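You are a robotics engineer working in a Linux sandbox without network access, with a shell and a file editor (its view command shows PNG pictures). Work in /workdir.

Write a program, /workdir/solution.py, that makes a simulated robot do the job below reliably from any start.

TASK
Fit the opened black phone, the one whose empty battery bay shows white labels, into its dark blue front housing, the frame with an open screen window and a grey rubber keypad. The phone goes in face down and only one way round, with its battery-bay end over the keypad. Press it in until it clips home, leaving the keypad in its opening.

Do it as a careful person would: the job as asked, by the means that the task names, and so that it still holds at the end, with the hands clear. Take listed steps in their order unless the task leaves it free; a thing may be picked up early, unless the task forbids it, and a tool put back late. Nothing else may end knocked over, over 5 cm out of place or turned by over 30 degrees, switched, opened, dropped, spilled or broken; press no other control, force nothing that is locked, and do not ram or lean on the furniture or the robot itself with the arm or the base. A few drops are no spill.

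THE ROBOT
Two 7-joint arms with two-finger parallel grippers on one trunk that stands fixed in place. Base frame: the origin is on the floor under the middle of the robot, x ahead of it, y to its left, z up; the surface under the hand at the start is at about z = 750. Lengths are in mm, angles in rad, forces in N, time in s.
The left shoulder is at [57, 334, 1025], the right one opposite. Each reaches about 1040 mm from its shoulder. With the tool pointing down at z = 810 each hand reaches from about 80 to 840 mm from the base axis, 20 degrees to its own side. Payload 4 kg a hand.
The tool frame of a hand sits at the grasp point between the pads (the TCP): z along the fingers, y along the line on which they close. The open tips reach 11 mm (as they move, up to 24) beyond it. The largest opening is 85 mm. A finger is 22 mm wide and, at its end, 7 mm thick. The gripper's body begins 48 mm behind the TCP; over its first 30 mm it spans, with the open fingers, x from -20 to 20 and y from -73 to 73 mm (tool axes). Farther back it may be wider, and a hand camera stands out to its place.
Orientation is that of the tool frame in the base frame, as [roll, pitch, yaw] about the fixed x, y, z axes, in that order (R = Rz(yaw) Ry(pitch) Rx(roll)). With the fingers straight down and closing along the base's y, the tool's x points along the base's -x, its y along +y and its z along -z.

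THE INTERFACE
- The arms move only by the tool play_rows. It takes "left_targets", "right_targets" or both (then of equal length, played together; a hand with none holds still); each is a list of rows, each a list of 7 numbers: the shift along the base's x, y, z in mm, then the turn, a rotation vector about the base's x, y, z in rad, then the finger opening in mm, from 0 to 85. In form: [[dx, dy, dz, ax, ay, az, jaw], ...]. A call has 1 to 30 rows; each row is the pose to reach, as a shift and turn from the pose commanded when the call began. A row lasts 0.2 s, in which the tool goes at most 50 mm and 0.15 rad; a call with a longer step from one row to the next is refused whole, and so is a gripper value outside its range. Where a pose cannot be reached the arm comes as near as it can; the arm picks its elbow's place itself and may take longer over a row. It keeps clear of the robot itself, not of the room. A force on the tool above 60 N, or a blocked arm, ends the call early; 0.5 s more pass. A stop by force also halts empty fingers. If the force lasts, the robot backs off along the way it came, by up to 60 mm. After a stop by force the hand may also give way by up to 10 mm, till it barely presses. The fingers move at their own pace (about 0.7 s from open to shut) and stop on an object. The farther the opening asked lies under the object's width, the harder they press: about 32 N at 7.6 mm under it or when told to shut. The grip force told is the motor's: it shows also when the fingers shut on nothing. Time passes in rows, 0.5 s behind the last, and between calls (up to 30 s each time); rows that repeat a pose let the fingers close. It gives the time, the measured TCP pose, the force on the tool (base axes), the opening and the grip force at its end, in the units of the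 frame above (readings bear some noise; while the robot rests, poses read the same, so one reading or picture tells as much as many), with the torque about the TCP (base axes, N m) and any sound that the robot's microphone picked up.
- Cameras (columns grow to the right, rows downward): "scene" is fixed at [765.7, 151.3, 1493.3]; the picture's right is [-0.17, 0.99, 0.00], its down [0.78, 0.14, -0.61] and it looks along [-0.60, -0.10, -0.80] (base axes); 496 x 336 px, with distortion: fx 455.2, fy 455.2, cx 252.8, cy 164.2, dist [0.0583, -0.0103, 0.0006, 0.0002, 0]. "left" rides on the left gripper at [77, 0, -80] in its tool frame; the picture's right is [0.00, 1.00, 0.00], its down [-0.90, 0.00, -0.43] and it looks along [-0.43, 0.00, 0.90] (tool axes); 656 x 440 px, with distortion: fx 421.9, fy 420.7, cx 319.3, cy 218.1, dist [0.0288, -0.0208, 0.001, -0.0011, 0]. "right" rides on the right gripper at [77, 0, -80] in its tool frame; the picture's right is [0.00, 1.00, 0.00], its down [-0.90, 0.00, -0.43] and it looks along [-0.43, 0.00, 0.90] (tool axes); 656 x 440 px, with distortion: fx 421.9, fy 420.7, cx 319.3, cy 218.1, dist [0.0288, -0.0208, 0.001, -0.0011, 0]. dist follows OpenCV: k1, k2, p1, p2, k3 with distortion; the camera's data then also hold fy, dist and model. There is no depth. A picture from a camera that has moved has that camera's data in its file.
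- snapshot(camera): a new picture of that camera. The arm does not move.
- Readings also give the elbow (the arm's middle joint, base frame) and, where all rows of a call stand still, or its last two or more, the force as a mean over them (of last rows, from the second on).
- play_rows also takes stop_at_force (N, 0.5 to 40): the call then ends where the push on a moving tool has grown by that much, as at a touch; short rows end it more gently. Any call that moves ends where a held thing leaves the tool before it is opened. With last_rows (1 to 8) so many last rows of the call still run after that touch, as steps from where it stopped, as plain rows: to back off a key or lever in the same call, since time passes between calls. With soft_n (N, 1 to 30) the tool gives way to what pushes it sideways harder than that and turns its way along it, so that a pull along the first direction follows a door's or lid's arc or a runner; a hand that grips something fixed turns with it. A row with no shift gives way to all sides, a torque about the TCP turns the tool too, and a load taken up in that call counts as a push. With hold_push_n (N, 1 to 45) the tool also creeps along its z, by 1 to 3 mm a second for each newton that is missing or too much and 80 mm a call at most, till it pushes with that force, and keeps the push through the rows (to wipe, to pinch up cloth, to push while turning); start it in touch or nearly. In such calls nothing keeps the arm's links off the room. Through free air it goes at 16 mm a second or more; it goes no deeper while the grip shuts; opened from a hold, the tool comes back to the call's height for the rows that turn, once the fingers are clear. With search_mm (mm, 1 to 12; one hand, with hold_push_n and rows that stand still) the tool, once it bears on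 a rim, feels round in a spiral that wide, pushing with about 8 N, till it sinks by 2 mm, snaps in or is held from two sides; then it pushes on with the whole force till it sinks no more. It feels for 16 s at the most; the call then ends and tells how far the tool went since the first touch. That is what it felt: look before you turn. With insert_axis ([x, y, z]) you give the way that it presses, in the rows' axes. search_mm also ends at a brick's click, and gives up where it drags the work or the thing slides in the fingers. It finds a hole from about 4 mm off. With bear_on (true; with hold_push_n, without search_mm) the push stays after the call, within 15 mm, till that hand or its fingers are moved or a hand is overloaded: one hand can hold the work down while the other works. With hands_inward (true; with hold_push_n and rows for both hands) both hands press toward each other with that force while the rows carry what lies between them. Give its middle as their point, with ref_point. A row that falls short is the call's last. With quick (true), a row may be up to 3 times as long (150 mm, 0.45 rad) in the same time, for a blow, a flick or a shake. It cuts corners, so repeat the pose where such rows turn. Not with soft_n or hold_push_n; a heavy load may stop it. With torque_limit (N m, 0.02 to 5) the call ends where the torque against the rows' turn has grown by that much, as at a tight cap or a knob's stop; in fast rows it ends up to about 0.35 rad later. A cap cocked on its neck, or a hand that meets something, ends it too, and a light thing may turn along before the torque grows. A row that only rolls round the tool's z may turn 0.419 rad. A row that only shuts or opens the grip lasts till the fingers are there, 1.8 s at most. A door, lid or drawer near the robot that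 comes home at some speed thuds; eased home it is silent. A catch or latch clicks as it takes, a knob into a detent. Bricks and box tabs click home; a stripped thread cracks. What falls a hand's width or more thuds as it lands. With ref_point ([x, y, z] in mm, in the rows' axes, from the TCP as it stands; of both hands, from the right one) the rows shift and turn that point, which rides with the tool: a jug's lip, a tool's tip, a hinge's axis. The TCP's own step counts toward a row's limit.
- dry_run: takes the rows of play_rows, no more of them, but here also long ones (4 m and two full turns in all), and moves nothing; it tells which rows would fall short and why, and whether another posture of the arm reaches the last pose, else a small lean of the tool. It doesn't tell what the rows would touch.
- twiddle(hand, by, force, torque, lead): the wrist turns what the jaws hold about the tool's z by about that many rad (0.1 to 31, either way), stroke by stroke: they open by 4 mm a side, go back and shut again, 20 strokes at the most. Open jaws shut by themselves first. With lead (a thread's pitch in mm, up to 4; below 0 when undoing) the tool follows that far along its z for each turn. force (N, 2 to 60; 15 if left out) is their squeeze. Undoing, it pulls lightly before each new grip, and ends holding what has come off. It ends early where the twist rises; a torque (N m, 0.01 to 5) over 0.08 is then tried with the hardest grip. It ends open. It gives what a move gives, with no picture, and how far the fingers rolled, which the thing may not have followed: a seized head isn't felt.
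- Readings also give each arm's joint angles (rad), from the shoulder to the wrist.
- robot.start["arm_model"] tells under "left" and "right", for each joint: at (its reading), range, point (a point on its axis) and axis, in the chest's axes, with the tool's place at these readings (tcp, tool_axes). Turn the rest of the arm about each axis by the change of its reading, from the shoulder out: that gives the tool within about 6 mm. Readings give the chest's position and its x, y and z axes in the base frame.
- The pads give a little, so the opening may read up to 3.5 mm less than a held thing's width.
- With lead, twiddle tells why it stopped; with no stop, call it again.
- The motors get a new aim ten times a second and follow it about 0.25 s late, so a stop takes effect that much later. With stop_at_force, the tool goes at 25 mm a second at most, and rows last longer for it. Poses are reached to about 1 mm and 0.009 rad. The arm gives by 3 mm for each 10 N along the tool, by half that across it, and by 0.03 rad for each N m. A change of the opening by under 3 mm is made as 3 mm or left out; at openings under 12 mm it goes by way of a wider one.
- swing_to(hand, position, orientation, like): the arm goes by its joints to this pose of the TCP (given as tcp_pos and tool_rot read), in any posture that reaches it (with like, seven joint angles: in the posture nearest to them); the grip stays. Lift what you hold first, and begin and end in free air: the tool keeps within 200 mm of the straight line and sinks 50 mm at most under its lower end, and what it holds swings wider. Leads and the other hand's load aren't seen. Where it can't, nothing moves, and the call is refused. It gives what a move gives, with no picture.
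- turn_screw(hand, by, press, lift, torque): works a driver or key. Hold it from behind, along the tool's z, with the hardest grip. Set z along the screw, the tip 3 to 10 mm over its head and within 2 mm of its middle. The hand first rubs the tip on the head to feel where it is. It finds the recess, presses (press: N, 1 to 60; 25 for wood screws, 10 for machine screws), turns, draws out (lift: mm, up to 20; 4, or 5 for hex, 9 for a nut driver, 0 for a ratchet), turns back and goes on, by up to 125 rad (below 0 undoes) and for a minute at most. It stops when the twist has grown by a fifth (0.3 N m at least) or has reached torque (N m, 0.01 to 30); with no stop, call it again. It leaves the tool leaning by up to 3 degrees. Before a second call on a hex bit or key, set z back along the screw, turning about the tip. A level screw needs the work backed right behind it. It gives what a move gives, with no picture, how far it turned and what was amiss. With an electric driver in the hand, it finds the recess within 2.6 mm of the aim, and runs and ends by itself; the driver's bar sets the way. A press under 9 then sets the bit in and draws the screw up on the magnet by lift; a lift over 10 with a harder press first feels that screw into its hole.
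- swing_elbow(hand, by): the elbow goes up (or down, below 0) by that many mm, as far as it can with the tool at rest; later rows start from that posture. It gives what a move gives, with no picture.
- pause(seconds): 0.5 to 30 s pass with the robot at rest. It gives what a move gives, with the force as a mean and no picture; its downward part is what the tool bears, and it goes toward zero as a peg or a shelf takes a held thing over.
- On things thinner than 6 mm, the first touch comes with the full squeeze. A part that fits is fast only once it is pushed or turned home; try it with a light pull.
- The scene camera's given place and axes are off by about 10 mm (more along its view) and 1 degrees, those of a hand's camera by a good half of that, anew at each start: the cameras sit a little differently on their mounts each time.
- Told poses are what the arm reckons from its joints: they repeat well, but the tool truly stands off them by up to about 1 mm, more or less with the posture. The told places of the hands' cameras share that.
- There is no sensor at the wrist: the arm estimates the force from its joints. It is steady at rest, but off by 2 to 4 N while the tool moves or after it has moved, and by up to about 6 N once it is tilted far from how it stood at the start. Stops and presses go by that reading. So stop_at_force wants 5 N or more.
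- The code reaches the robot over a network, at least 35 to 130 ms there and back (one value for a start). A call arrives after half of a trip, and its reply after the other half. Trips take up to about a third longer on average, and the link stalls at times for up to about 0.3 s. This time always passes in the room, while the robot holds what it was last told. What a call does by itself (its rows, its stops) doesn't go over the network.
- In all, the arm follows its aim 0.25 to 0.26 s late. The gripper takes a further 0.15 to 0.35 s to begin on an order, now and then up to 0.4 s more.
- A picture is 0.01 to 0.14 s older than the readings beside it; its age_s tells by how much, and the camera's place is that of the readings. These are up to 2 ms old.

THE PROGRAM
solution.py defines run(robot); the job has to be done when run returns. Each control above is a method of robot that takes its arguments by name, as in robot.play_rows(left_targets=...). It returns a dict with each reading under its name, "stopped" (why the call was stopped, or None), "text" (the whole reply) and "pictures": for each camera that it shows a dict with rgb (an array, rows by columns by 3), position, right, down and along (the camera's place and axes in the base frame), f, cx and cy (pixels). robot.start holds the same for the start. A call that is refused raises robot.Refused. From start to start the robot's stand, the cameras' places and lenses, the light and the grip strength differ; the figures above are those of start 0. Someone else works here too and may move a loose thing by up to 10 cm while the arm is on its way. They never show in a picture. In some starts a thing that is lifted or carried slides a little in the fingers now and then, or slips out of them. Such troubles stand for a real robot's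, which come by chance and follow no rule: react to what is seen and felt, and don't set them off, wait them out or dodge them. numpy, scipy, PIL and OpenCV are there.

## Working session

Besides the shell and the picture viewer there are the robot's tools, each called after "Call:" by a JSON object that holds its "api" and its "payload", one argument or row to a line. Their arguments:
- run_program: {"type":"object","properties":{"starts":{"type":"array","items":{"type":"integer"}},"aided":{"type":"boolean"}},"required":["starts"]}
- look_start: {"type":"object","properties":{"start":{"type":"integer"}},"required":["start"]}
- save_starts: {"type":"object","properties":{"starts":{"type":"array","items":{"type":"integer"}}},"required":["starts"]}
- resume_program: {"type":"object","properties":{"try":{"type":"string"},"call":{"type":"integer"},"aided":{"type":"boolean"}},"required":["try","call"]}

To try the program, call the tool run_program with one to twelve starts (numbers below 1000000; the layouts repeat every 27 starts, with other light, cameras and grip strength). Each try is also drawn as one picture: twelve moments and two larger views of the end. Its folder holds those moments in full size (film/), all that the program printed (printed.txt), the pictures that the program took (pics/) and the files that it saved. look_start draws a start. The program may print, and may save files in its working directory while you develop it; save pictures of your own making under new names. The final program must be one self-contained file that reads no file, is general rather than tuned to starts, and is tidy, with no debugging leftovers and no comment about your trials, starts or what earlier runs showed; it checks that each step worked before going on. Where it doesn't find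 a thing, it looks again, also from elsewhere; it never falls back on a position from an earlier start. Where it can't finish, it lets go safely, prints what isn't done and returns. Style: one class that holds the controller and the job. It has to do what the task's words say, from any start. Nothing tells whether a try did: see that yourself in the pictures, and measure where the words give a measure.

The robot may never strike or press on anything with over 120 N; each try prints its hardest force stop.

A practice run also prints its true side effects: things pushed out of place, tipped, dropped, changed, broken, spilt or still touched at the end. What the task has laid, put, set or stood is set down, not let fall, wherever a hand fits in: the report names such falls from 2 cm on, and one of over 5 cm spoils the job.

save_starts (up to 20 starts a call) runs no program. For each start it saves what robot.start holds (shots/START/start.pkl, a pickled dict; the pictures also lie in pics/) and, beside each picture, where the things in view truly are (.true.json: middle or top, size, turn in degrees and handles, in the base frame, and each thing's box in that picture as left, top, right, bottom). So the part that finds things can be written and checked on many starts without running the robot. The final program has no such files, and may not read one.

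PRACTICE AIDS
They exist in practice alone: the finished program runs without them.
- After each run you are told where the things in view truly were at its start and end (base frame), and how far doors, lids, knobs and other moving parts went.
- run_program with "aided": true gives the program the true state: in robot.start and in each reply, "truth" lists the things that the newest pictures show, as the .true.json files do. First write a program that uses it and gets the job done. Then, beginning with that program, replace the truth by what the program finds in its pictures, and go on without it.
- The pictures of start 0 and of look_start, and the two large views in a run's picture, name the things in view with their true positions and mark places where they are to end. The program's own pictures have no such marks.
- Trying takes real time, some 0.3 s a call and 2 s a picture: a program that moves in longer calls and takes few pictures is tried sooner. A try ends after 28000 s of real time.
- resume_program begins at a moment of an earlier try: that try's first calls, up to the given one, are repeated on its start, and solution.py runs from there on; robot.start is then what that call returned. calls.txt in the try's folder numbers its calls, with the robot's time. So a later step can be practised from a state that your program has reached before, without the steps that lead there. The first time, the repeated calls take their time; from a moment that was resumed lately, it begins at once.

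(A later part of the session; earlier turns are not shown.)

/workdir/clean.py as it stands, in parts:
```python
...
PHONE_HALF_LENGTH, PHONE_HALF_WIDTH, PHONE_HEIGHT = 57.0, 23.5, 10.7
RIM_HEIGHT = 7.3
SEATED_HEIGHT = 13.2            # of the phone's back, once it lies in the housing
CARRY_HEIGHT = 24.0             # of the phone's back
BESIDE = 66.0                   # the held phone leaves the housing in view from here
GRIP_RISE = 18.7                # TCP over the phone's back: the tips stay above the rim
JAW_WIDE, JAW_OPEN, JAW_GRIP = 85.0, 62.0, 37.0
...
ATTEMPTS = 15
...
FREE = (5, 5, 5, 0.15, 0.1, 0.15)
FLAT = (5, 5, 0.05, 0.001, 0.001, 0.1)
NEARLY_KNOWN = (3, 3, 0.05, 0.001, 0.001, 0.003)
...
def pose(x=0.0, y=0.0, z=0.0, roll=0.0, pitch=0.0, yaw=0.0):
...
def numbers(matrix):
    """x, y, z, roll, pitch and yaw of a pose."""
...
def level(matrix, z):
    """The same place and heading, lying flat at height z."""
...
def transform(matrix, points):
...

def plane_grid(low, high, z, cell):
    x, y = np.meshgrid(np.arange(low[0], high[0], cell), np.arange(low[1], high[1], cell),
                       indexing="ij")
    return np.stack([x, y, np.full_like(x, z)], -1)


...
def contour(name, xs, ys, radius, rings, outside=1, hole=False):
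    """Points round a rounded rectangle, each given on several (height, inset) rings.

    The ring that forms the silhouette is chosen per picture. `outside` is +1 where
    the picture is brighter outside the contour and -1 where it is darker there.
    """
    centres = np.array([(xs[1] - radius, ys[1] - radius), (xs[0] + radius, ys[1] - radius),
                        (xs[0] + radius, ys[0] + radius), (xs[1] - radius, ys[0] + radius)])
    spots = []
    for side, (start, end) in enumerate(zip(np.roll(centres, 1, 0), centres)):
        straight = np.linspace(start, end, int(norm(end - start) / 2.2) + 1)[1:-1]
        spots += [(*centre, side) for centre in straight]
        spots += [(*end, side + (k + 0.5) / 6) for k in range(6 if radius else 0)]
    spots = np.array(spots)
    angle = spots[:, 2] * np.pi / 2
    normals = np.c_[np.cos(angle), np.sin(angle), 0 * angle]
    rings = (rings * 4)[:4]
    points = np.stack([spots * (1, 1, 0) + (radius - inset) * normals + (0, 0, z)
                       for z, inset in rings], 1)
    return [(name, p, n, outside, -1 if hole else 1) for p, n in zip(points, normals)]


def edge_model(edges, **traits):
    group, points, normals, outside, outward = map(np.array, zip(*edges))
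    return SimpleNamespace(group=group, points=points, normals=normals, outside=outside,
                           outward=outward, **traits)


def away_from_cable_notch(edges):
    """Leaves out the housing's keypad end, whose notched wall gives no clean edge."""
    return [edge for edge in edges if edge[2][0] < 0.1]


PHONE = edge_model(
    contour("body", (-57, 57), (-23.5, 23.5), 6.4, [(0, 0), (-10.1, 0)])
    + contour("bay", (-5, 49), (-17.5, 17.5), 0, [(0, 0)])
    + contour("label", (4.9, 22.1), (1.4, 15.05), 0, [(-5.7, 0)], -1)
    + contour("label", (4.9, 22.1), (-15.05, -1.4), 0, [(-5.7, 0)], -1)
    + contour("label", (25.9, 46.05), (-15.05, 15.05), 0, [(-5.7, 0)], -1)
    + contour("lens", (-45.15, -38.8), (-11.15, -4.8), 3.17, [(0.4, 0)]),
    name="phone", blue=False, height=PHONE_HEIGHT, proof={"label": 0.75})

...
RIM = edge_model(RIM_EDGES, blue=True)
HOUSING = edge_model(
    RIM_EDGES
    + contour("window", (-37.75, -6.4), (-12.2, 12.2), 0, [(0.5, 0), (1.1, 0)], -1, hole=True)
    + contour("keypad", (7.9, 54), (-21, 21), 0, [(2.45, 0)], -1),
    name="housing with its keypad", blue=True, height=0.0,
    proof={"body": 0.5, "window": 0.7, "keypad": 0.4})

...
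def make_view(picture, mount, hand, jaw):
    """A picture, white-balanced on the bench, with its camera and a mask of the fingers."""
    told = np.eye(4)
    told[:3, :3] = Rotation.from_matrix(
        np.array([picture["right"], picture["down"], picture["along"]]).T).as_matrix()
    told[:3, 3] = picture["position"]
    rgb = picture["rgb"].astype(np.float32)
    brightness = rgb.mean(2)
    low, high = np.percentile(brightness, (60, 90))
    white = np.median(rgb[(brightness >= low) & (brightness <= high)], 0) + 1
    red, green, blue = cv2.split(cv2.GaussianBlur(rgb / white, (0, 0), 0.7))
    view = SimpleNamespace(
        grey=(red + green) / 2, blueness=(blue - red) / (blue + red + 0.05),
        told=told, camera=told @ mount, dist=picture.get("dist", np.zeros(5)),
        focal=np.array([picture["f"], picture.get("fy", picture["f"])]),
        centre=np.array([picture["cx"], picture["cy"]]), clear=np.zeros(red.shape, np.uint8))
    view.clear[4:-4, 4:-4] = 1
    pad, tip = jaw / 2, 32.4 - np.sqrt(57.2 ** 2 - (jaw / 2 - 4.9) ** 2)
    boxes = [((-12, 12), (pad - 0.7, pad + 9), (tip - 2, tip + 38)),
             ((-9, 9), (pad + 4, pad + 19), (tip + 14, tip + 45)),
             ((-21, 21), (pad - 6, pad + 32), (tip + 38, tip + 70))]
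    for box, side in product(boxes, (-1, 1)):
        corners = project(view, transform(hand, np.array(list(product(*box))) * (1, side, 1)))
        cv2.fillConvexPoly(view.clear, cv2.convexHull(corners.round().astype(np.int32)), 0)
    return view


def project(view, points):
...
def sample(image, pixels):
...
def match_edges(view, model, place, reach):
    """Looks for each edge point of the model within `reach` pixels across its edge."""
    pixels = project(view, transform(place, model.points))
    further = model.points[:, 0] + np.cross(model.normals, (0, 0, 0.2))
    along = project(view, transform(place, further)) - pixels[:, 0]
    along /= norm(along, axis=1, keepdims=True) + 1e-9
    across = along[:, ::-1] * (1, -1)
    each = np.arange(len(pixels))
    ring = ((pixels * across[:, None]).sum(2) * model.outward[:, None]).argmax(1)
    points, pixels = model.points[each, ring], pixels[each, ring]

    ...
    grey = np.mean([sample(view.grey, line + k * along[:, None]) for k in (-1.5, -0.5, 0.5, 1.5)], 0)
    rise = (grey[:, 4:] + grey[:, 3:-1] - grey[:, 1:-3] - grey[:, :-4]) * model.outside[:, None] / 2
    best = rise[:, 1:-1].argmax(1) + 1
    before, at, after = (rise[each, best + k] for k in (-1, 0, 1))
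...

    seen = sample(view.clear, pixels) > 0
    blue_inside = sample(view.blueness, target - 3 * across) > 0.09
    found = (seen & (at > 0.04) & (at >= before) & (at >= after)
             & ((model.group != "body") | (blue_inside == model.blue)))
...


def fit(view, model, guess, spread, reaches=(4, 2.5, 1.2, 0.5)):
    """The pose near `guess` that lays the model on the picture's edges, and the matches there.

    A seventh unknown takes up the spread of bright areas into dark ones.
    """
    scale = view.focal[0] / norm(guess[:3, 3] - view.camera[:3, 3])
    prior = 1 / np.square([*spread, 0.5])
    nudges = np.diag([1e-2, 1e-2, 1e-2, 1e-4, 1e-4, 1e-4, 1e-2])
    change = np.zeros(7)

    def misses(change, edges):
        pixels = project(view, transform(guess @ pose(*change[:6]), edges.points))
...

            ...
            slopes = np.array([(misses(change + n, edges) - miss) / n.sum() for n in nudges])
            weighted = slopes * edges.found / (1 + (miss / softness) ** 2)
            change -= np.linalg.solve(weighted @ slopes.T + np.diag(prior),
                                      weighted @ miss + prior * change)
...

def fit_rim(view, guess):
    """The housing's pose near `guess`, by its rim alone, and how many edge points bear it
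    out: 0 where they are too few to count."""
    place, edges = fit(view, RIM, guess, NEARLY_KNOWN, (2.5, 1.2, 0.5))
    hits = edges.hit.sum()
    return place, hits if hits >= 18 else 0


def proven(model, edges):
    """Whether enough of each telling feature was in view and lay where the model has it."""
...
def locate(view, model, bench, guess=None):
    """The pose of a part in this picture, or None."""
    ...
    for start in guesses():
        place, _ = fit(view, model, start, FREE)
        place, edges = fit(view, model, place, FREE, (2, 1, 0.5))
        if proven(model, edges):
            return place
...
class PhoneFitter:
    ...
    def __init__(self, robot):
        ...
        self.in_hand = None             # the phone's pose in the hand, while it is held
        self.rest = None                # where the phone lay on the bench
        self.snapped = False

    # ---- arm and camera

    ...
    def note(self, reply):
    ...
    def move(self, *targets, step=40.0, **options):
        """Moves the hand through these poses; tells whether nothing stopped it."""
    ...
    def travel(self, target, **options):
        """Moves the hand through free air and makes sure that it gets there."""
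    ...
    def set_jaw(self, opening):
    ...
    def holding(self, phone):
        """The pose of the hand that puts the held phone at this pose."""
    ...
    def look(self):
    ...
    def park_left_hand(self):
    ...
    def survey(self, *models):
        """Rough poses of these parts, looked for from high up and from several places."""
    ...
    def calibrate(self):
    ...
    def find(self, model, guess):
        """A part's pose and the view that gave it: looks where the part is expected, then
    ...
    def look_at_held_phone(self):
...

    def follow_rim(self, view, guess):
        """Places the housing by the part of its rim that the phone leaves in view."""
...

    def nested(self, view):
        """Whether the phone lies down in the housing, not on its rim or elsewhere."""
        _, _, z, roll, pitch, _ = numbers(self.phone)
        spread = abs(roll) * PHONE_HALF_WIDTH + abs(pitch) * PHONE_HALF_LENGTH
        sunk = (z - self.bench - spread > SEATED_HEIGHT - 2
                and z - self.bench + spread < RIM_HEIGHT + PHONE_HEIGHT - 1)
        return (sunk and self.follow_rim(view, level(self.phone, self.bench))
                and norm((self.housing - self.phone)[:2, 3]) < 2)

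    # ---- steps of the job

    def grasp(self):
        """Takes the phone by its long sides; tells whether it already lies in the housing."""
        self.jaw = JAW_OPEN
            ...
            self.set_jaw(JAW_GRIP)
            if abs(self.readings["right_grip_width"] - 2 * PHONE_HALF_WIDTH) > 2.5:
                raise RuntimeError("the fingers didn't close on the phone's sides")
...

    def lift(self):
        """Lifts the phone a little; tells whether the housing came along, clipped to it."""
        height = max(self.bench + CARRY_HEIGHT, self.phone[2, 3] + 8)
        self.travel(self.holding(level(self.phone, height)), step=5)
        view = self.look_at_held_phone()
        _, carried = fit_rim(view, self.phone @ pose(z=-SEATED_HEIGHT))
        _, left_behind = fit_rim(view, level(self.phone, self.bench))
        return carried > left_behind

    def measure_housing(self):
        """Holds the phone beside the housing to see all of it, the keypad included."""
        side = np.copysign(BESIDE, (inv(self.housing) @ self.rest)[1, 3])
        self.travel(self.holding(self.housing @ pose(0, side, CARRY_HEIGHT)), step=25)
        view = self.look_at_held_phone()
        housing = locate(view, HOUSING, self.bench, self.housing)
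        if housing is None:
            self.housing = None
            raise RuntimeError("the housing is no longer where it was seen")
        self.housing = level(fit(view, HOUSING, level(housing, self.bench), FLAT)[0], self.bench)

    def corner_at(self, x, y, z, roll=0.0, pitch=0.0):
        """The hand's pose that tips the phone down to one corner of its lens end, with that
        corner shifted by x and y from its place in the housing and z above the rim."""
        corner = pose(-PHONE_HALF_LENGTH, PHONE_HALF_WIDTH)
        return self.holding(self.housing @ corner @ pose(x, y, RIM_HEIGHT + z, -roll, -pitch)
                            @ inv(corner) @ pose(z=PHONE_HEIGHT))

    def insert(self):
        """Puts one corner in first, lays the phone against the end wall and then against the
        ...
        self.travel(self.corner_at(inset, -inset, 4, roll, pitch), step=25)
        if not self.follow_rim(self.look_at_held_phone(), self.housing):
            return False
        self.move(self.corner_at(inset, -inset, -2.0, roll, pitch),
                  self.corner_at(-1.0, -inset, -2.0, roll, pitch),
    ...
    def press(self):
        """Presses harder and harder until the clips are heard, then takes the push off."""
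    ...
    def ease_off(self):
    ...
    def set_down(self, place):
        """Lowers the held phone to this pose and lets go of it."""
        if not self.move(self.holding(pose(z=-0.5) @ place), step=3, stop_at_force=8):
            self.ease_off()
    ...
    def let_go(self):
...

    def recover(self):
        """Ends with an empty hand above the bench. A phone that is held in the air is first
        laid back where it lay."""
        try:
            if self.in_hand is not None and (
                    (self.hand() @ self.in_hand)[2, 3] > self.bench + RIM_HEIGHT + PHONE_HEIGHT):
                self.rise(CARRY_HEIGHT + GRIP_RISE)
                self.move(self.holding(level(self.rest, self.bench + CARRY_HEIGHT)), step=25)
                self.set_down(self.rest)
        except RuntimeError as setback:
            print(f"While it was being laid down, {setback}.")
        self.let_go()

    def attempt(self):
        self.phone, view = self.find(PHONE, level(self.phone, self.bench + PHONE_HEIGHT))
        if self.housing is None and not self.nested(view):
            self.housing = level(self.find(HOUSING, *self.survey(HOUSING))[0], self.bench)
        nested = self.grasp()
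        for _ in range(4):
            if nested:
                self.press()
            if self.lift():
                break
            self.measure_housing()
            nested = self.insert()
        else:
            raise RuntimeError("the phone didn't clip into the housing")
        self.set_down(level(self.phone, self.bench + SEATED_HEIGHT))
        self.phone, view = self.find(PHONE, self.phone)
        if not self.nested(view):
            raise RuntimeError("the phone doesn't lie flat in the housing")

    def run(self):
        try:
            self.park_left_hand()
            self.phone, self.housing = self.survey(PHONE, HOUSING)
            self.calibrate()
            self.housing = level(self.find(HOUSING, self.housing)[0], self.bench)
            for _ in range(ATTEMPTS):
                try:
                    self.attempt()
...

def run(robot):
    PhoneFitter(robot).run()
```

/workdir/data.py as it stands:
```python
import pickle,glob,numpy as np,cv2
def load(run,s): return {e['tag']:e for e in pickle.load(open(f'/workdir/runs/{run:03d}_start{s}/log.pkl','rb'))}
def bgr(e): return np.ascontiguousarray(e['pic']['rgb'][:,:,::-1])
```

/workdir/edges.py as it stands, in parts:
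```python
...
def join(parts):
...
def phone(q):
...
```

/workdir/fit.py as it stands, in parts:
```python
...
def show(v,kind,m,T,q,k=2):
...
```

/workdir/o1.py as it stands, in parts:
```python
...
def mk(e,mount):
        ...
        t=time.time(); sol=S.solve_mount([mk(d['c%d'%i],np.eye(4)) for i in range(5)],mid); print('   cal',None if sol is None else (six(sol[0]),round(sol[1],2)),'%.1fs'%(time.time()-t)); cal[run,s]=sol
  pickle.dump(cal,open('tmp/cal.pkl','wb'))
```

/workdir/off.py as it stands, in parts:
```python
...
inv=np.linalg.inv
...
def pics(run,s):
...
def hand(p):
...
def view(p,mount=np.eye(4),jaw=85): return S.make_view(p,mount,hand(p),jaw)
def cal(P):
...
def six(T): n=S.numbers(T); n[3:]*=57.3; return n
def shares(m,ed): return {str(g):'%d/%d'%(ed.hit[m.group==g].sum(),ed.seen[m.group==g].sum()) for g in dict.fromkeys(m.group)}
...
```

```bash
cd /workdir; cat > o3.py <<'E'
from off import *
from o1 import mk
from data import load
def sub(m,groups):
    k=np.isin(m.group,groups); d={a:(b[k] if isinstance(b,np.ndarray) else b) for a,b in vars(m).items()}; return S.SimpleNamespace(**d)
V={'lab+lens+bay':sub(S.PHONE,['label','lens','bay']),'lab+lens':sub(S.PHONE,['label','lens'])}
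calp=pickle.load(open('tmp/cal.pkl','rb'))
E={}
for (run,s),(mount,z) in calp.items():
    d=load(run,s)
    for tag in ['P0','P810','P795','P7','P850','P3','P1','lift','beside']:
        if tag not in d or d[tag]['truth']['P'][2]>2: continue
        v=mk(d[tag],mount); t=d[tag]['truth']['P']
        p=S.locate(v,S.PHONE,z,S.pose(t[0][0],t[0][1],t[0][2]+3.5))
        if p is None: continue
        for n,m in V.items():
            q,e=S.fit(v,m,p,S.FREE,(2,1,.5)); E.setdefault((n,{'P810':'P0','P850':'P7','beside':'lift'}.get(tag,tag)),[]).append(np.r_[six(inv(p)@q),e.hit[m.group=='lens'].sum()])
for k,e in sorted(E.items()): e=np.array(e); print(k,len(e),'mean',e.mean(0),'max',abs(e).max(0)[:6],'minlens',e[:,6].min())
P=pics(11,5); mount,z=cal(P)
for k in (51,54,85,88,92):
    v=view(P[k],mount,85 if hand(P[k])[2,3]>800 else 46.5); p=S.locate(v,S.PHONE,z,hand(P[k])@S.pose(z=-18.7) if hand(P[k])[2,3]<795 else None)
    print(k,six(p),*[six(S.fit(v,m,p,S.FREE,(2,1,.5))[0]) for m in V.values()])
E
python o3.py
```

```text
('lab+lens', 'P0') 11 mean [ 0.08 -0.02 -0.15  0.04 -0.09  0.01 24.  ] max [0.19 0.05 0.31 0.15 0.17 0.05] minlens 24.0
('lab+lens', 'P1') 5 mean [-0.09 -0.06  0.08  0.16 -0.35  0.05  0.  ] max [0.14 0.11 0.59 0.39 1.26 0.09] minlens 0.0
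('lab+lens', 'P3') 5 mean [ 0.08 -0.12 -0.26  0.03 -0.24  0.07 24.  ] max [0.16 0.19 0.44 0.12 0.36 0.15] minlens 24.0
('lab+lens', 'P7') 11 mean [ 0.16 -0.04 -0.42  0.15 -0.27  0.02 24.  ] max [0.41 0.07 1.05 0.32 0.69 0.07] minlens 24.0
('lab+lens', 'P795') 11 mean [ 0.08 -0.01 -0.14 -0.01 -0.09  0.02 24.  ] max [0.2  0.03 0.33 0.1  0.21 0.04] minlens 24.0
('lab+lens', 'lift') 22 mean [ 0.08 -0.02 -0.14  0.01 -0.1   0.03 24.  ] max [0.18 0.04 0.29 0.15 0.2  0.05] minlens 24.0
('lab+lens+bay', 'P0') 11 mean [-0.01 -0.01  0.07  0.    0.07  0.01 24.  ] max [0.23 0.03 0.55 0.05 0.41 0.06] minlens 24.0
('lab+lens+bay', 'P1') 5 mean [ 0.01  0.02 -0.05 -0.43  0.13  0.06  0.  ] max [0.06 0.15 0.61 1.33 0.72 0.09] minlens 0.0
('lab+lens+bay', 'P3') 5 mean [ 0.11 -0.13 -0.29  0.11 -0.22  0.05 24.  ] max [0.2  0.23 0.53 0.16 0.38 0.15] minlens 24.0
('lab+lens+bay', 'P7') 11 mean [-0.02 -0.01  0.12 -0.03  0.13  0.02 24.  ] max [0.26 0.03 0.79 0.15 0.58 0.07] minlens 24.0
('lab+lens+bay', 'P795') 11 mean [ 0.05 -0.01 -0.07 -0.01 -0.03  0.02 24.  ] max [0.18 0.02 0.34 0.04 0.22 0.06] minlens 24.0
('lab+lens+bay', 'lift') 22 mean [ 0.07 -0.01 -0.12 -0.01 -0.08  0.03 24.  ] max [0.13 0.02 0.24 0.08 0.17 0.04] minlens 24.0
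51 [409.35  91.59 762.57  -0.53  -0.31   0.41] [409.53  91.59 762.27  -0.43  -0.46   0.41] [409.53  91.57 762.26  -0.46  -0.48   0.4 ]
54 [409.93  92.37 761.5   -0.24  -0.23   0.44] [409.98  92.36 761.41  -0.2   -0.26   0.44] [410.01  92.33 761.35  -0.17  -0.31   0.44]
85 [410.27 -48.72 764.8   -0.09   1.23   0.16] [410.44 -49.35 762.47  -0.04   0.44   0.39] [410.43 -49.24 763.12   0.1    0.96   0.24]
88 [410.04 -49.2  762.42  -0.16   0.45   0.42] [410.18 -49.23 762.07  -0.15   0.21   0.46] [410.24 -49.26 761.9   -0.13   0.08   0.47]
92 [410.12 -49.08 762.18  -0.1    0.38   0.43] [410.29 -49.09 761.84  -0.02   0.16   0.46] [410.3  -49.12 761.8    0.07   0.19   0.44]
```

```bash
cd /workdir; python - <<'E'
s=open('clean.py').read()
def rep(a,b):
    global s
    assert s.count(a)==1,(s.count(a),a); s=s.replace(a,b)
def between(a,b,new):
    global s
    i=s.index(a); j=s.index(b,i); s=s[:i]+new+s[j:]
rep('''    the picture is brighter outside the contour and -1 where it is darker there.
''','''    the picture is brighter outside the contour, -1 where it is darker there and 0
    where it may be either.
''')
between('def edge_model(','def away_from','''def edge_model(edges, doubtful=None, **traits):
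    """`doubtful` names the group that helps to find a part but hardly counts in a fine fit."""
    group, points, normals, outside, outward = map(np.array, zip(*edges))
    return SimpleNamespace(group=group, points=points, normals=normals, outside=outside,
                           outward=outward, trust=np.where(group == doubtful, 0.03, 1), **traits)


''')
rep('''    + contour("bay", (-5, 49), (-17.5, 17.5), 0, [(0, 0)])\n''','')
rep('''3.17, [(0.4, 0)]),
    name="phone", blue=False, height=PHONE_HEIGHT, proof={"label": 0.75})''','''3.17, [(0.4, 0)], 0),
    name="phone", blue=False, height=PHONE_HEIGHT, doubtful="body", proof={"label": 0.75})''')
rep('''blue=True, height=0.0,
''','''blue=True, height=0.0, doubtful="keypad",
''')
rep('''    rise = (grey[:, 4:] + grey[:, 3:-1] - grey[:, 1:-3] - grey[:, :-4]) * model.outside[:, None] / 2
''','''    rise = (grey[:, 4:] + grey[:, 3:-1] - grey[:, 1:-3] - grey[:, :-4]) / 2
    rise = np.where(model.outside[:, None], rise * model.outside[:, None], abs(rise))
''')
rep('''    blue_inside = sample(view.blueness, target - 3 * across) > 0.09
    found = (seen & (at > 0.04)''','''    blue_inside = np.max([sample(view.blueness, target - k * across) for k in (2, 3, 4)], 0) > 0.08
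    found = (seen & (at > 0.03)''')
rep('(blue + red + 0.05)','(blue + red + 0.1)')
rep('''def fit(view, model, guess, spread, reaches=(4, 2.5, 1.2, 0.5)):
    """The pose near `guess` that lays the model on the picture's edges, and the matches there.

    A seventh''','''def fit(view, model, guess, spread, reaches=(2.5, 1.2, 0.5), fine=True):
    """The pose near `guess` that lays the model on the picture's edges, and the matches there.

    The edges are sought within each of the `reaches` (mm) in turn. A seventh''')
rep(''' unknown takes up the spread of bright areas into dark ones.''',''' unknown
    takes up the spread of bright areas into dark ones.''')
rep('''            weighted = slopes * edges.found / (1 + (miss / softness) ** 2)
''','''            weighted = slopes * edges.found * trust / (1 + (miss / softness) ** 2)
''')
rep('''    change = np.zeros(7)

    def misses''','''    trust = model.trust if fine else 1
    change = np.zeros(7)

    def misses''')
between('def fit_rim(','def proven','''def fit_rim(view, guess):
    """The housing's pose near `guess` by its rim alone, or None if its window end doesn't show."""
    place, edges = fit(view, RIM, guess, NEARLY_KNOWN)
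    return place if edges.hit[RIM.normals[:, 0] < -0.5].mean() > 0.5 else None


''')
rep('''        place, _ = fit(view, model, start, FREE)
        place, edges = fit(view, model, place, FREE, (2, 1, 0.5))
''','''        place, _ = fit(view, model, start, FREE, (5, 4, 2.5, 1.5), fine=False)
        place, edges = fit(view, model, place, FREE)
''')
rep('''        self.snapped = False

    # ---- arm''','''        self.snapped = False            # the clips were heard
        self.clipped = False            # the housing stayed on the lifted phone

    # ---- arm''')
between('    def follow_rim(','    # ---- steps','''    def nested(self, view):
        """Whether the phone lies down in the housing, not on its rim or elsewhere."""
        _, _, z, roll, pitch, _ = numbers(self.phone)
        slant = abs(roll) * PHONE_HALF_WIDTH + abs(pitch) * PHONE_HALF_LENGTH
        lowest, highest = z - self.bench - slant, z - self.bench + slant
        housing = fit_rim(view, level(self.phone, self.bench))
        return (housing is not None and norm((housing - self.phone)[:2, 3]) < 2
                and lowest > SEATED_HEIGHT - 2 and highest < RIM_HEIGHT + PHONE_HEIGHT - 1)

    def wears_housing(self, view):
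        return fit_rim(view, self.phone @ pose(z=-SEATED_HEIGHT)) is not None

''')
rep('''            if abs(self.readings["right_grip_width"] - 2 * PHONE_HALF_WIDTH) > 2.5:''','''            if not -3.5 < self.readings["right_grip_width"] - 2 * PHONE_HALF_WIDTH < 1:''')
between('    def lift(','    def corner_at','''    def lift(self):
        height = max(self.bench + CARRY_HEIGHT, self.phone[2, 3] + 8)
        self.travel(self.holding(level(self.phone, height)), step=5)

    def pull_test(self):
        """Lifts the phone and draws it back so far that it would hide a housing left behind;
        tells whether the rim still shows round it."""
        self.lift()
        self.travel(self.holding(level(self.phone, self.bench + CARRY_HEIGHT) @ pose(-12)), step=6)
        return self.wears_housing(self.look_at_held_phone())

    def hold_beside_housing(self):
        """Measures the housing, keypad included, from where the held phone doesn't cover it;
        tells whether it lies there and isn't clipped to the phone."""
        side = np.copysign(BESIDE, (inv(self.housing) @ self.rest)[1, 3])
        self.travel(self.holding(self.housing @ pose(0, side, CARRY_HEIGHT)), step=25)
        view = self.look_at_held_phone()
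        housing = locate(view, HOUSING, self.bench, self.housing)
        if housing is not None:
            self.housing = level(fit(view, HOUSING, level(housing, self.bench), FLAT)[0], self.bench)
        elif not self.wears_housing(view):
            self.housing = None
            raise RuntimeError("the housing is no longer where it was seen")
        return housing is not None

''')
rep('''        if not self.follow_rim(self.look_at_held_phone(), self.housing):
            return False
''','''        housing = fit_rim(self.look_at_held_phone(), self.housing)
        if housing is None:
            return False
        self.housing = level(housing, self.bench)
''')
rep('''        """Lowers the held phone to this pose and lets go of it."""
''','''        """Carries the held phone to this pose and lets go of it."""
        self.lift()
        self.travel(self.holding(level(place, self.bench + CARRY_HEIGHT)), step=25)
''')
between('    def recover(','def run(robot)','''    def recover(self):
        """Ends with an empty hand above the bench; a phone held in the air is laid down first."""
        try:
            if self.in_hand is not None:
                self.phone = self.hand() @ self.in_hand
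                if self.phone[2, 3] > self.bench + RIM_HEIGHT + PHONE_HEIGHT:
                    self.set_down(self.housing @ pose(z=SEATED_HEIGHT) if self.clipped else self.rest)
        except RuntimeError as setback:
            print(f"While laying the phone down: {setback}.")
        self.let_go()

    def finished(self):
        """Finds the parts anew; tells whether they lie clipped together in the housing's place."""
        if self.housing is None:
            self.housing = level(self.find(HOUSING, *self.survey(HOUSING))[0], self.bench)
        self.phone, view = self.find(PHONE, self.phone)
        return self.clipped and self.nested(view) and norm((self.phone - self.housing)[:2, 3]) < 25

    def assemble(self):
        self.clipped = False
        nested = self.grasp()
        for _ in range(4):
            if nested:
                self.press()
                self.clipped = self.pull_test()
            else:
                self.lift()
            self.clipped = self.clipped or not self.hold_beside_housing()
            if self.clipped:
                self.set_down(self.housing @ pose(z=SEATED_HEIGHT))
                return
            nested = self.insert()
        raise RuntimeError("the phone didn't clip into the housing")

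    def run(self):
        try:
            self.park_left_hand()
            self.phone, self.housing = self.survey(PHONE, HOUSING)
            self.calibrate()
            self.housing = level(self.find(HOUSING, self.housing)[0], self.bench)
            for _ in range(ATTEMPTS):
                try:
                    if self.finished():
                        print("The phone is clipped into its housing.")
                        break
                    self.assemble()
                except (RuntimeError, self.robot.Refused) as setback:
                    print(f"Trying again: {setback}.")
                    self.recover()
            else:
                print("Not done: the phone is not clipped into its housing.")
        except (LookupError, RuntimeError) as reason:
            print(f"Not done: {reason}; the phone is not clipped into its housing.")
        self.rise(150)


''')
open('clean.py','w').write(s)
E
cat > dev.py <<'E'


def _six(T):
    n = numbers(T); n[3:] *= 57.3
    return " ".join("%.1f" % v for v in n)
def _wrap(name):
    f = getattr(PhoneFitter, name)
    def g(self, *a, **k):
        r = f(self, *a, **k)
        rel = _six(inv(self.housing) @ self.phone) if self.housing is not None else ""
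        extra = "snap=%s" % self.snapped if name in ("press", "insert") else ""
        if name == "pull_test": rel = "G " + _six(self.in_hand)
        if name == "press": rel = ""
        print("%.0f" % self.readings["time"], name, r, rel, extra)
        return r
    setattr(PhoneFitter, name, g)
for _n in ("finished", "insert", "press", "pull_test"):
    _wrap(_n)
E
cat clean.py dev.py > solution.py
python - <<'E'
from off import *
for s in (5,16):
    P=pics(11,s); mount,z=cal(P); ks=list(P)
    for k in ks[7:24]:
        v=view(P[k],mount,85 if hand(P[k])[2,3]>795 else 46.5); out=[]
        G=hand(P[k])@S.pose(z=-18.7) if hand(P[k])[2,3]<795 else None
        p=S.locate(v,S.PHONE,z,G); h=S.locate(v,S.HOUSING,z)
        if p is not None: out+=['P',six(p)-[0,0,z,0,0,0],*shares(S.PHONE,S.match_edges(v,S.PHONE,p,2)).values(),'rim',S.fit_rim(v,p@S.pose(z=-13.2)) is not None,S.fit_rim(v,S.level(p,z)) is not None]
        if h is not None: out+=['H',six(h),*shares(S.HOUSING,S.match_edges(v,S.HOUSING,h,2)).values()]
        print(s,k,*out)
E
python o1.py | cut -c1-150 | grep -v cal
```

```text
5 25 H [410.26  90.16 747.06   7.88   5.32  -0.59] 83/117 33/46 30/74
5 29 P [410.19 -49.38  10.29  -1.03   0.08   0.28] 113/142 84/84 24/24 rim False False
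5 32 P [410.17 -49.19  10.41  -1.06   0.21   0.22] 104/142 84/84 24/24 rim False False
5 37 P [410.13 -48.94  10.3   -0.85   0.08   0.87] 71/97 84/84 24/24 rim False False
5 40 P [409.6  -48.94  23.74   0.12  -0.22   0.9 ] 92/97 84/84 24/24 rim False False
5 44 P [412.44  24.11  24.46   0.07  -0.19  -0.21] 89/97 84/84 24/24 rim False False H [410.32  90.54 747.98   0.44   0.06   0.3 ] 87/88 46/46 31/31
5 47 P [410.87  89.55  24.51  -3.22  -1.37   0.27] 48/97 84/84 24/24 rim True True
5 51 P [409.5   91.58  13.71  -0.48  -0.45   0.4 ] 41/97 84/84 24/24 rim True True
5 54 P [409.99  92.33  12.78  -0.18  -0.29   0.44] 47/97 84/84 24/24 rim True True
5 58 P [409.43  91.13  15.29   0.01  -0.12   0.42] 49/97 84/84 24/24 rim True True
5 61 P [410.4   26.77  23.63   0.02  -0.09   0.41] 46/97 84/84 24/24 rim True True
5 74 P [410.28 -49.1   13.64   0.29   0.36   0.34] 54/142 84/84 24/24 rim True True
5 78 P [412.03 -50.66  10.57   1.11  -0.95   0.76] 62/142 84/84 24/24 rim True True
5 81 P [409.6  -49.37  15.19  -0.07   0.77   0.53] 47/142 84/84 24/24 rim True True
5 85 P [410.42 -49.3   14.23   0.09   0.67   0.29] 54/96 84/84 0/0 rim False False
5 88 P [410.2  -49.25  13.4   -0.16   0.14   0.46] 15/142 84/84 24/24 rim True True
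5 92 P [410.29 -49.12  13.23   0.04   0.21   0.44] 17/142 84/84 24/24 rim True True
16 27 H [410.52  90.04 747.99  -0.    -0.34  -0.26] 115/117 45/46 71/74
16 30 P [410.3  -49.79  10.46  -1.1    0.01  -0.28] 115/142 84/84 24/24 rim False False
16 34 P [410.43 -49.6   10.38  -1.39  -0.08  -0.27] 103/142 84/84 24/24 rim False False
16 39 P [410.29 -49.27  10.27  -0.94  -0.18  -0.21] 78/89 84/84 24/24 rim False False
16 42 P [409.87 -49.95  23.84  -0.04   0.02  -0.24] 77/89 84/84 24/24 rim False False
16 46 P [409.79  24.6   24.02   0.29   0.11  -0.22] 77/90 84/84 24/24 rim False False H [410.5   90.09 747.68   0.13  -0.04  -0.3 ] 84/85 46/46 28/29
16 49 P [411.63  89.15  24.53  -3.44  -1.81  -0.33] 42/90 84/84 24/24 rim True True
16 53 P [408.99  91.56  13.9   -0.01   0.11  -0.27] 4/89 84/84 24/24 rim False True
16 56 P [409.38  92.58  12.78  -0.01  -0.1   -0.25] 8/88 84/84 24/24 rim True True
16 60 P [409.03  91.46  15.05  -0.03   0.11  -0.27] 9/88 84/84 24/24 rim True True
16 63 P [408.44  26.4   24.12   0.1   -0.01  -0.33] 11/88 84/84 24/24 rim True True
16 75 P [410.11 -50.33  14.16  -0.24   0.41  -0.47] 50/142 84/84 24/24 rim True True
16 79 P [410.6  -52.03  11.04   1.08  -1.11   0.05] 52/142 84/84 24/24 rim True True
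16 83 P [410.47 -50.77  14.03  -0.33   0.13  -0.22] 50/142 84/84 24/24 rim True True
16 86 P [410.12 -49.64  15.29   0.92   0.63  -0.53] 59/100 84/84 0/0 rim False False
16 90 P [409.84 -50.85  13.51  -0.41  -0.36  -0.28] 22/142 84/84 24/24 rim True True
16 94 P [410.83 -49.8   13.2    0.05  -0.05  -0.33] 0/142 84/84 24/24 rim True True
1 P [ 406.14 -101.39  763.58   -1.46   -0.1    -0.24] {'body': '141/142', 'label': '84/84', 'lens': '24/24'} 2.1s
1 H [407.06  38.37 751.3   -3.95  -3.23  -0.59] {'body': '111/117', 'window': '46/46', 'keypad': '51/74'} 2.3s
6 P [411.61   2.05 763.67  -1.97  -0.7    0.16] {'body': '141/142', 'label': '84/84', 'lens': '24/24'} 2.0s
6 H [411.13 141.1  753.95  -1.47  -0.68  -0.2 ] {'body': '117/117', 'window': '46/46', 'keypad': '72/74'} 1.5s
8 P [404.21 -50.91 767.98  -0.27  -0.8   -0.24] {'body': '138/142', 'label': '84/84', 'lens': '24/24'} 1.5s
8 H [404.34  88.46 760.38  -1.9   -0.81  -0.42] {'body': '115/117', 'window': '46/46', 'keypad': '70/74'} 1.6s
16 P [417.06 -51.55 753.9   -1.41  -0.89   0.1 ] {'body': '124/142', 'label': '84/84', 'lens': '24/24'} 1.5s
16 H [416.66  87.6  744.71  -3.02  -1.34  -0.11] {'body': '116/117', 'window': '46/46', 'keypad': '72/74'} 1.5s
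5 P [412.01 -52.12 751.67  -0.19   0.03   0.25] {'body': '139/142', 'label': '84/84', 'lens': '24/24'} 1.5s
5 H [410.83  87.13 743.45  -1.18   0.41   0.28] {'body': '109/117', 'window': '46/46', 'keypad': '68/74'} 1.5s
2 P [413.2  -50.11 754.64  -1.62   0.55  -0.24] {'body': '140/142', 'label': '84/84', 'lens': '24/24'} 1.5s
2 H [413.18  89.01 745.48  -1.76   0.8   -0.39] {'body': '108/117', 'window': '46/46', 'keypad': '67/74'} 2.1s
3 P [406.82  -1.51 754.7   -1.17   0.44   0.17] {'body': '142/142', 'label': '84/84', 'lens': '24/24'} 1.6s
3 H [406.15 137.62 745.6   -1.23   0.61  -0.01] {'body': '116/117', 'window': '46/46', 'keypad': '73/74'} 1.5s
4 P [413.4  -99.47 762.9   -1.08  -0.2    0.94] {'body': '141/142', 'label': '84/84', 'lens': '24/24'} 1.6s
4 H [410.86  40.32 753.86  -6.04  -0.29   0.72] {'body': '109/117', 'window': '46/46', 'keypad': '65/74'} 1.6s
9 P [413.9    0.83 758.87  -1.46  -1.09   0.64] {'body': '128/142', 'label': '84/84', 'lens': '24/24'} 1.6s
9 H [412.14 139.48 749.55  -2.39  -0.65   0.28] {'body': '116/117', 'window': '46/46', 'keypad': '70/74'} 1.5s
12 P [414.22   0.96 756.9   -1.35  -1.24   0.21] {'body': '128/142', 'label': '84/84', 'lens': '24/24'} 1.6s
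12 H [412.93 139.46 749.83  -2.18  -0.53   0.  ] {'body': '115/117', 'window': '46/46', 'keypad': '63/74'} 1.6s
20 P [409.13 -51.07 753.5   -0.75  -0.24   0.52] {'body': '136/142', 'label': '84/84', 'lens': '24/24'} 1.6s
20 H [407.79  88.22 744.49  -2.91  -0.49   0.34] {'body': '114/117', 'window': '46/46', 'keypad': '73/74'} 1.5s
```

```bash
cd /workdir; python - <<'E'
s=open('clean.py').read()
def rep(a,b):
    global s
    assert s.count(a)==1,(s.count(a),a); s=s.replace(a,b)
rep('''FLAT = (5, 5, 0.05''','''LEVEL = (5, 5, 5, 0.005, 0.005, 0.15)
ON_BENCH = (5, 5, 0.05''')
rep('level(housing, self.bench), FLAT)','level(housing, self.bench), ON_BENCH)')
rep('''height=PHONE_HEIGHT, doubtful="body", proof={"label": 0.75})''','''height=PHONE_HEIGHT, spread=FREE, doubtful="body",
    proof={"label": 0.75})''')
rep('height=0.0, doubtful','height=0.0, spread=LEVEL, doubtful')
rep('start, FREE, (5','start, model.spread, (5'); rep('model, place, FREE)','model, place, model.spread)')
open('clean.py','w').write(s)
E
cat clean.py dev.py > solution.py
cat > o4.py <<'E'
from off import *
from o1 import mk
from data import load
from scipy.optimize import least_squares
calp=pickle.load(open('tmp/cal.pkl','rb'))
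V=[]
for (run,s),(mount,z) in calp.items():
    d=load(run,s)
    for tag in ['P0','P810','P795','P778','P7','P850','P3','P4','P5','P6','lift','beside']:
        if tag not in d or d[tag]['truth']['P'][2]>2: continue
        v=mk(d[tag],mount); t=d[tag]['truth']['P']
        p=S.locate(v,S.PHONE,z,S.pose(t[0][0],t[0][1],t[0][2]+3.5))
        if p is None: continue
        q,e=S.fit(v,S.PHONE,p,S.FREE,fine=False); V.append((tag,v,q,z,run))
def model(x):
    c=S.contour
    return S.edge_model(c("body",(-57,57),(-23.5,23.5),6.4,[(0,0),(-10.1,0)])+c("label",(x[0],x[1]),(x[2],x[3]),0,[(x[7],0)],-1)+c("label",(x[0],x[1]),(-x[3],-x[2]),0,[(x[7],0)],-1)+c("label",(x[4],x[5]),(-x[6],x[6]),0,[(x[8],0)],-1)+c("lens",(x[9]-3.17,x[9]+3.17),(x[10]-3.17,x[10]+3.17),3.17,[(x[11],0)],0),doubtful='body')
x0=np.array([4.9,22.1,1.4,15.05,25.9,46.05,15.05,-5.7,-5.7,-41.97,-7.97,.4]); m=model(x0); k=m.group!='body'
obs=[(v,q,S.match_edges(v,m,q,2)) for t,v,q,z,run in V]
def f(x):
    mm=model(x); out=[]
    for v,q,e in obs:
        r=((S.project(v,S.transform(q,mm.points[:,0]))-e.target)*e.across).sum(1); lab=(mm.group=='label')&e.found
        r=r-np.median(r[lab])*(mm.group=='label'); out.append(r[k&e.found])
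    return np.concatenate(out+[(x-x0)*3])
x=least_squares(f,x0,loss='cauchy',f_scale=.3,diff_step=1e-4).x; print(x)
for xx in (x0,x):
    E={}
    for t,v,q,z,run in V:
        p,e=S.fit(v,model(xx),q,S.FREE); E.setdefault({'P810':'P0','P850':'P7','beside':'lift'}.get(t,t),[]).append(np.r_[six(inv(q)@p),q[2,3]-z if run==10 else np.nan])
    for t,e in E.items(): print(t,len(e),np.nanmean(e,0),np.nanstd(e,0))
E
python o4.py
```

```text
Traceback (most recent call last):
  File "/workdir/o4.py", line 19, in <module>
    obs=[(v,q,S.match_edges(v,m,q,2)) for t,v,q,z,run in V]
              ~~~~~~~~~~~~~^^^^^^^^^
  File "/workdir/solution.py", line 209, in match_edges
    & ((model.group != "body") | (blue_inside == model.blue)))
                                                 ^^^^^^^^^^
AttributeError: 'types.SimpleNamespace' object has no attribute 'blue'
```

```bash
cd /workdir; sed -i "s/doubtful='body')/doubtful='body',blue=False)/" o4.py; python o4.py 2>&1 | grep -v -i warn
```

```text
[  4.87  22.04   1.42  15.04  25.85  46.    15.01  -5.67  -5.64 -41.96  -7.99   0.39]
P0 11 [ 0.06 -0.02 -0.08  0.05 -0.01  0.01 11.17] [0.07 0.01 0.13 0.06 0.06 0.01 0.26]
P795 11 [ 0.05 -0.02 -0.08  0.01 -0.02  0.02 11.21] [0.07 0.   0.13 0.03 0.07 0.01 0.24]
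P778 11 [ 0.07 -0.02 -0.11  0.01 -0.06  0.02 11.07] [0.05 0.01 0.07 0.04 0.03 0.01 0.26]
P7 11 [ 0.11 -0.04 -0.25  0.15 -0.09  0.02 11.18] [0.12 0.02 0.29 0.11 0.14 0.02 0.19]
P3 5 [ 0.04 -0.09 -0.14  0.06 -0.1  -0.01 11.21] [0.07 0.07 0.18 0.06 0.14 0.08 0.21]
P4 5 [-0.02  0.05 -0.04 -0.2  -0.06  0.05 11.31] [0.06 0.05 0.12 0.04 0.08 0.02 0.23]
P5 5 [-0.01  0.08 -0.15 -0.26 -0.18 -0.   11.2 ] [0.   0.04 0.08 0.03 0.09 0.02 0.34]
P6 5 [-0.01 -0.1  -0.12  0.16 -0.12  0.03 11.21] [0.01 0.05 0.09 0.07 0.11 0.05 0.23]
lift 22 [ 0.05 -0.02 -0.09  0.01 -0.06  0.03 25.2 ] [0.06 0.01 0.09 0.04 0.06 0.01 6.83]
P0 11 [ 0.01 -0.01  0.04  0.02  0.05 -0.01 11.17] [0.07 0.01 0.12 0.06 0.06 0.02 0.26]
P795 11 [ 0.   -0.01  0.02 -0.01  0.04 -0.   11.21] [0.07 0.01 0.12 0.03 0.06 0.01 0.24]
P778 11 [ 0.02 -0.01 -0.03 -0.01 -0.   -0.   11.07] [0.04 0.01 0.06 0.03 0.03 0.01 0.26]
P7 11 [ 0.06 -0.03 -0.08  0.12 -0.02  0.   11.18] [0.11 0.02 0.27 0.11 0.12 0.02 0.19]
P3 5 [-0.   -0.03 -0.03  0.04 -0.04 -0.04 11.21] [0.06 0.07 0.17 0.06 0.13 0.08 0.21]
P4 5 [-0.06  0.01  0.06 -0.23 -0.01  0.02 11.31] [0.06 0.04 0.12 0.04 0.07 0.02 0.23]
P5 5 [-0.01  0.03  0.   -0.25 -0.06 -0.   11.2 ] [0.01 0.03 0.07 0.03 0.08 0.02 0.34]
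P6 5 [-0.01 -0.04  0.    0.08 -0.02 -0.01 11.21] [0.01 0.04 0.08 0.07 0.1  0.04 0.23]
lift 22 [ 0.   -0.01 -0.   -0.02 -0.    0.   25.2 ] [0.05 0.01 0.08 0.04 0.06 0.01 6.83]
```

```bash
cd /workdir; python - <<'E'
s=open('clean.py').read()
def rep(a,b,n=1):
    global s
    assert s.count(a)==n,(s.count(a),a); s=s.replace(a,b)
def between(a,b,new):
    global s
    i=s.index(a); j=s.index(b,i); s=s[:i]+new+s[j:]
rep('(4.9, 22.1), (1.4, 15.05), 0, [(-5.7, 0)]','(4.87, 22.04), (1.42, 15.04), 0, [(-5.66, 0)]')
rep('(4.9, 22.1), (-15.05, -1.4), 0, [(-5.7, 0)]','(4.87, 22.04), (-15.04, -1.42), 0, [(-5.66, 0)]')
rep('(25.9, 46.05), (-15.05, 15.05), 0, [(-5.7, 0)]','(25.85, 46), (-15, 15), 0, [(-5.66, 0)]')
rep('GRIP_RISE = 18.7                # TCP over the phone\'s back: the tips stay above the rim','GRIP_DEPTH = 4.4                # of the tips under the phone\'s back: they stay above the rim')
rep('SEATED_HEIGHT = 13.2','SEATED_HEIGHT = 13.3')
rep('''def plane_grid(''','''def finger_reach(jaw):
    """How far the tips stand out beyond the TCP; the fingers swing forward as they close."""
    return np.sqrt(57.2 ** 2 - (jaw / 2 - 4.9) ** 2) - 32.4


def plane_grid(''')
rep('pad, tip = jaw / 2, 32.4 - np.sqrt(57.2 ** 2 - (jaw / 2 - 4.9) ** 2)','pad, tip = jaw / 2, -finger_reach(jaw)')
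rep('(tip - 2, tip + 38)','(tip - 3, tip + 38)')
rep('''        self.rest = None  ''','''        self.grip_rise = None           # of the TCP over the phone's back
        self.rest = None  ''')
between('    def grasp(','    def lift(','''    def hover_over_phone(self):
        """Brings the open fingers just over the phone, following it if it has been moved."""
        self.jaw = JAW_OPEN
        for _ in range(3):
            expected = self.phone
            self.travel(expected @ pose(z=38))
            phone = locate(self.look(), PHONE, self.bench, expected)
            if phone is None:
                break
            self.phone = phone
            if norm((phone - expected)[:3, 3]) < 4:
                return
        raise RuntimeError("the phone is no longer where it was seen")

    def gauge_grip(self):
        """Touches the bench lightly on both sides of the phone, since the camera alone can't
        tell the height of the fingertips closely enough."""
        self.hover_over_phone()
        touching = self.bench + finger_reach(JAW_OPEN)
        self.move(level(self.phone, touching + 6), level(self.phone, touching - 2),
                  step=3, stop_at_force=10)
        self.note(self.robot.pause(seconds=0.5))
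        error = self.hand()[2, 3] - touching
        self.ease_off()
        self.rise(50)
        if error > 4.5:
            raise RuntimeError("the fingers met something beside the phone")
        self.grip_rise = finger_reach(2 * PHONE_HALF_WIDTH) - GRIP_DEPTH + error
        self.rest = self.phone

    def grasp(self):
        """Takes the phone by its long sides; tells whether it already lies in the housing."""
        if self.grip_rise is None:
            self.gauge_grip()
        self.hover_over_phone()
        if not self.move(self.phone @ pose(z=self.grip_rise), step=5, stop_at_force=8):
            raise RuntimeError("the fingers met something beside the phone")
        self.set_jaw(JAW_GRIP)
        if not -3.5 < self.readings["right_grip_width"] - 2 * PHONE_HALF_WIDTH < 1:
            raise RuntimeError("the fingers didn't close on the phone's sides")
        self.in_hand = pose(z=-self.grip_rise)
        return self.nested(self.look_at_held_phone())

''')
rep('''            self.housing = level(self.find(HOUSING, self.housing)[0], self.bench)
''','''            housing, _ = self.find(HOUSING, self.housing)
            self.bench = housing[2, 3]
            self.housing = level(housing, self.bench)
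''')
open('clean.py','w').write(s)
s=open('dev.py').read()
s=s.replace('''        if name == "press": rel = ""''','''        if name == "press": rel = ""
        if name == "gauge_grip": rel = "bench %.2f top %.2f rise %.2f tcp %.2f" % (self.bench, self.phone[2,3]-self.bench, self.grip_rise, self.phone[2,3]+self.grip_rise)''').replace('("finished", ','("finished", "gauge_grip", ')
open('dev.py','w').write(s)
E
cat clean.py dev.py > solution.py; python -c "import solution"
```

```text
(no output)
```

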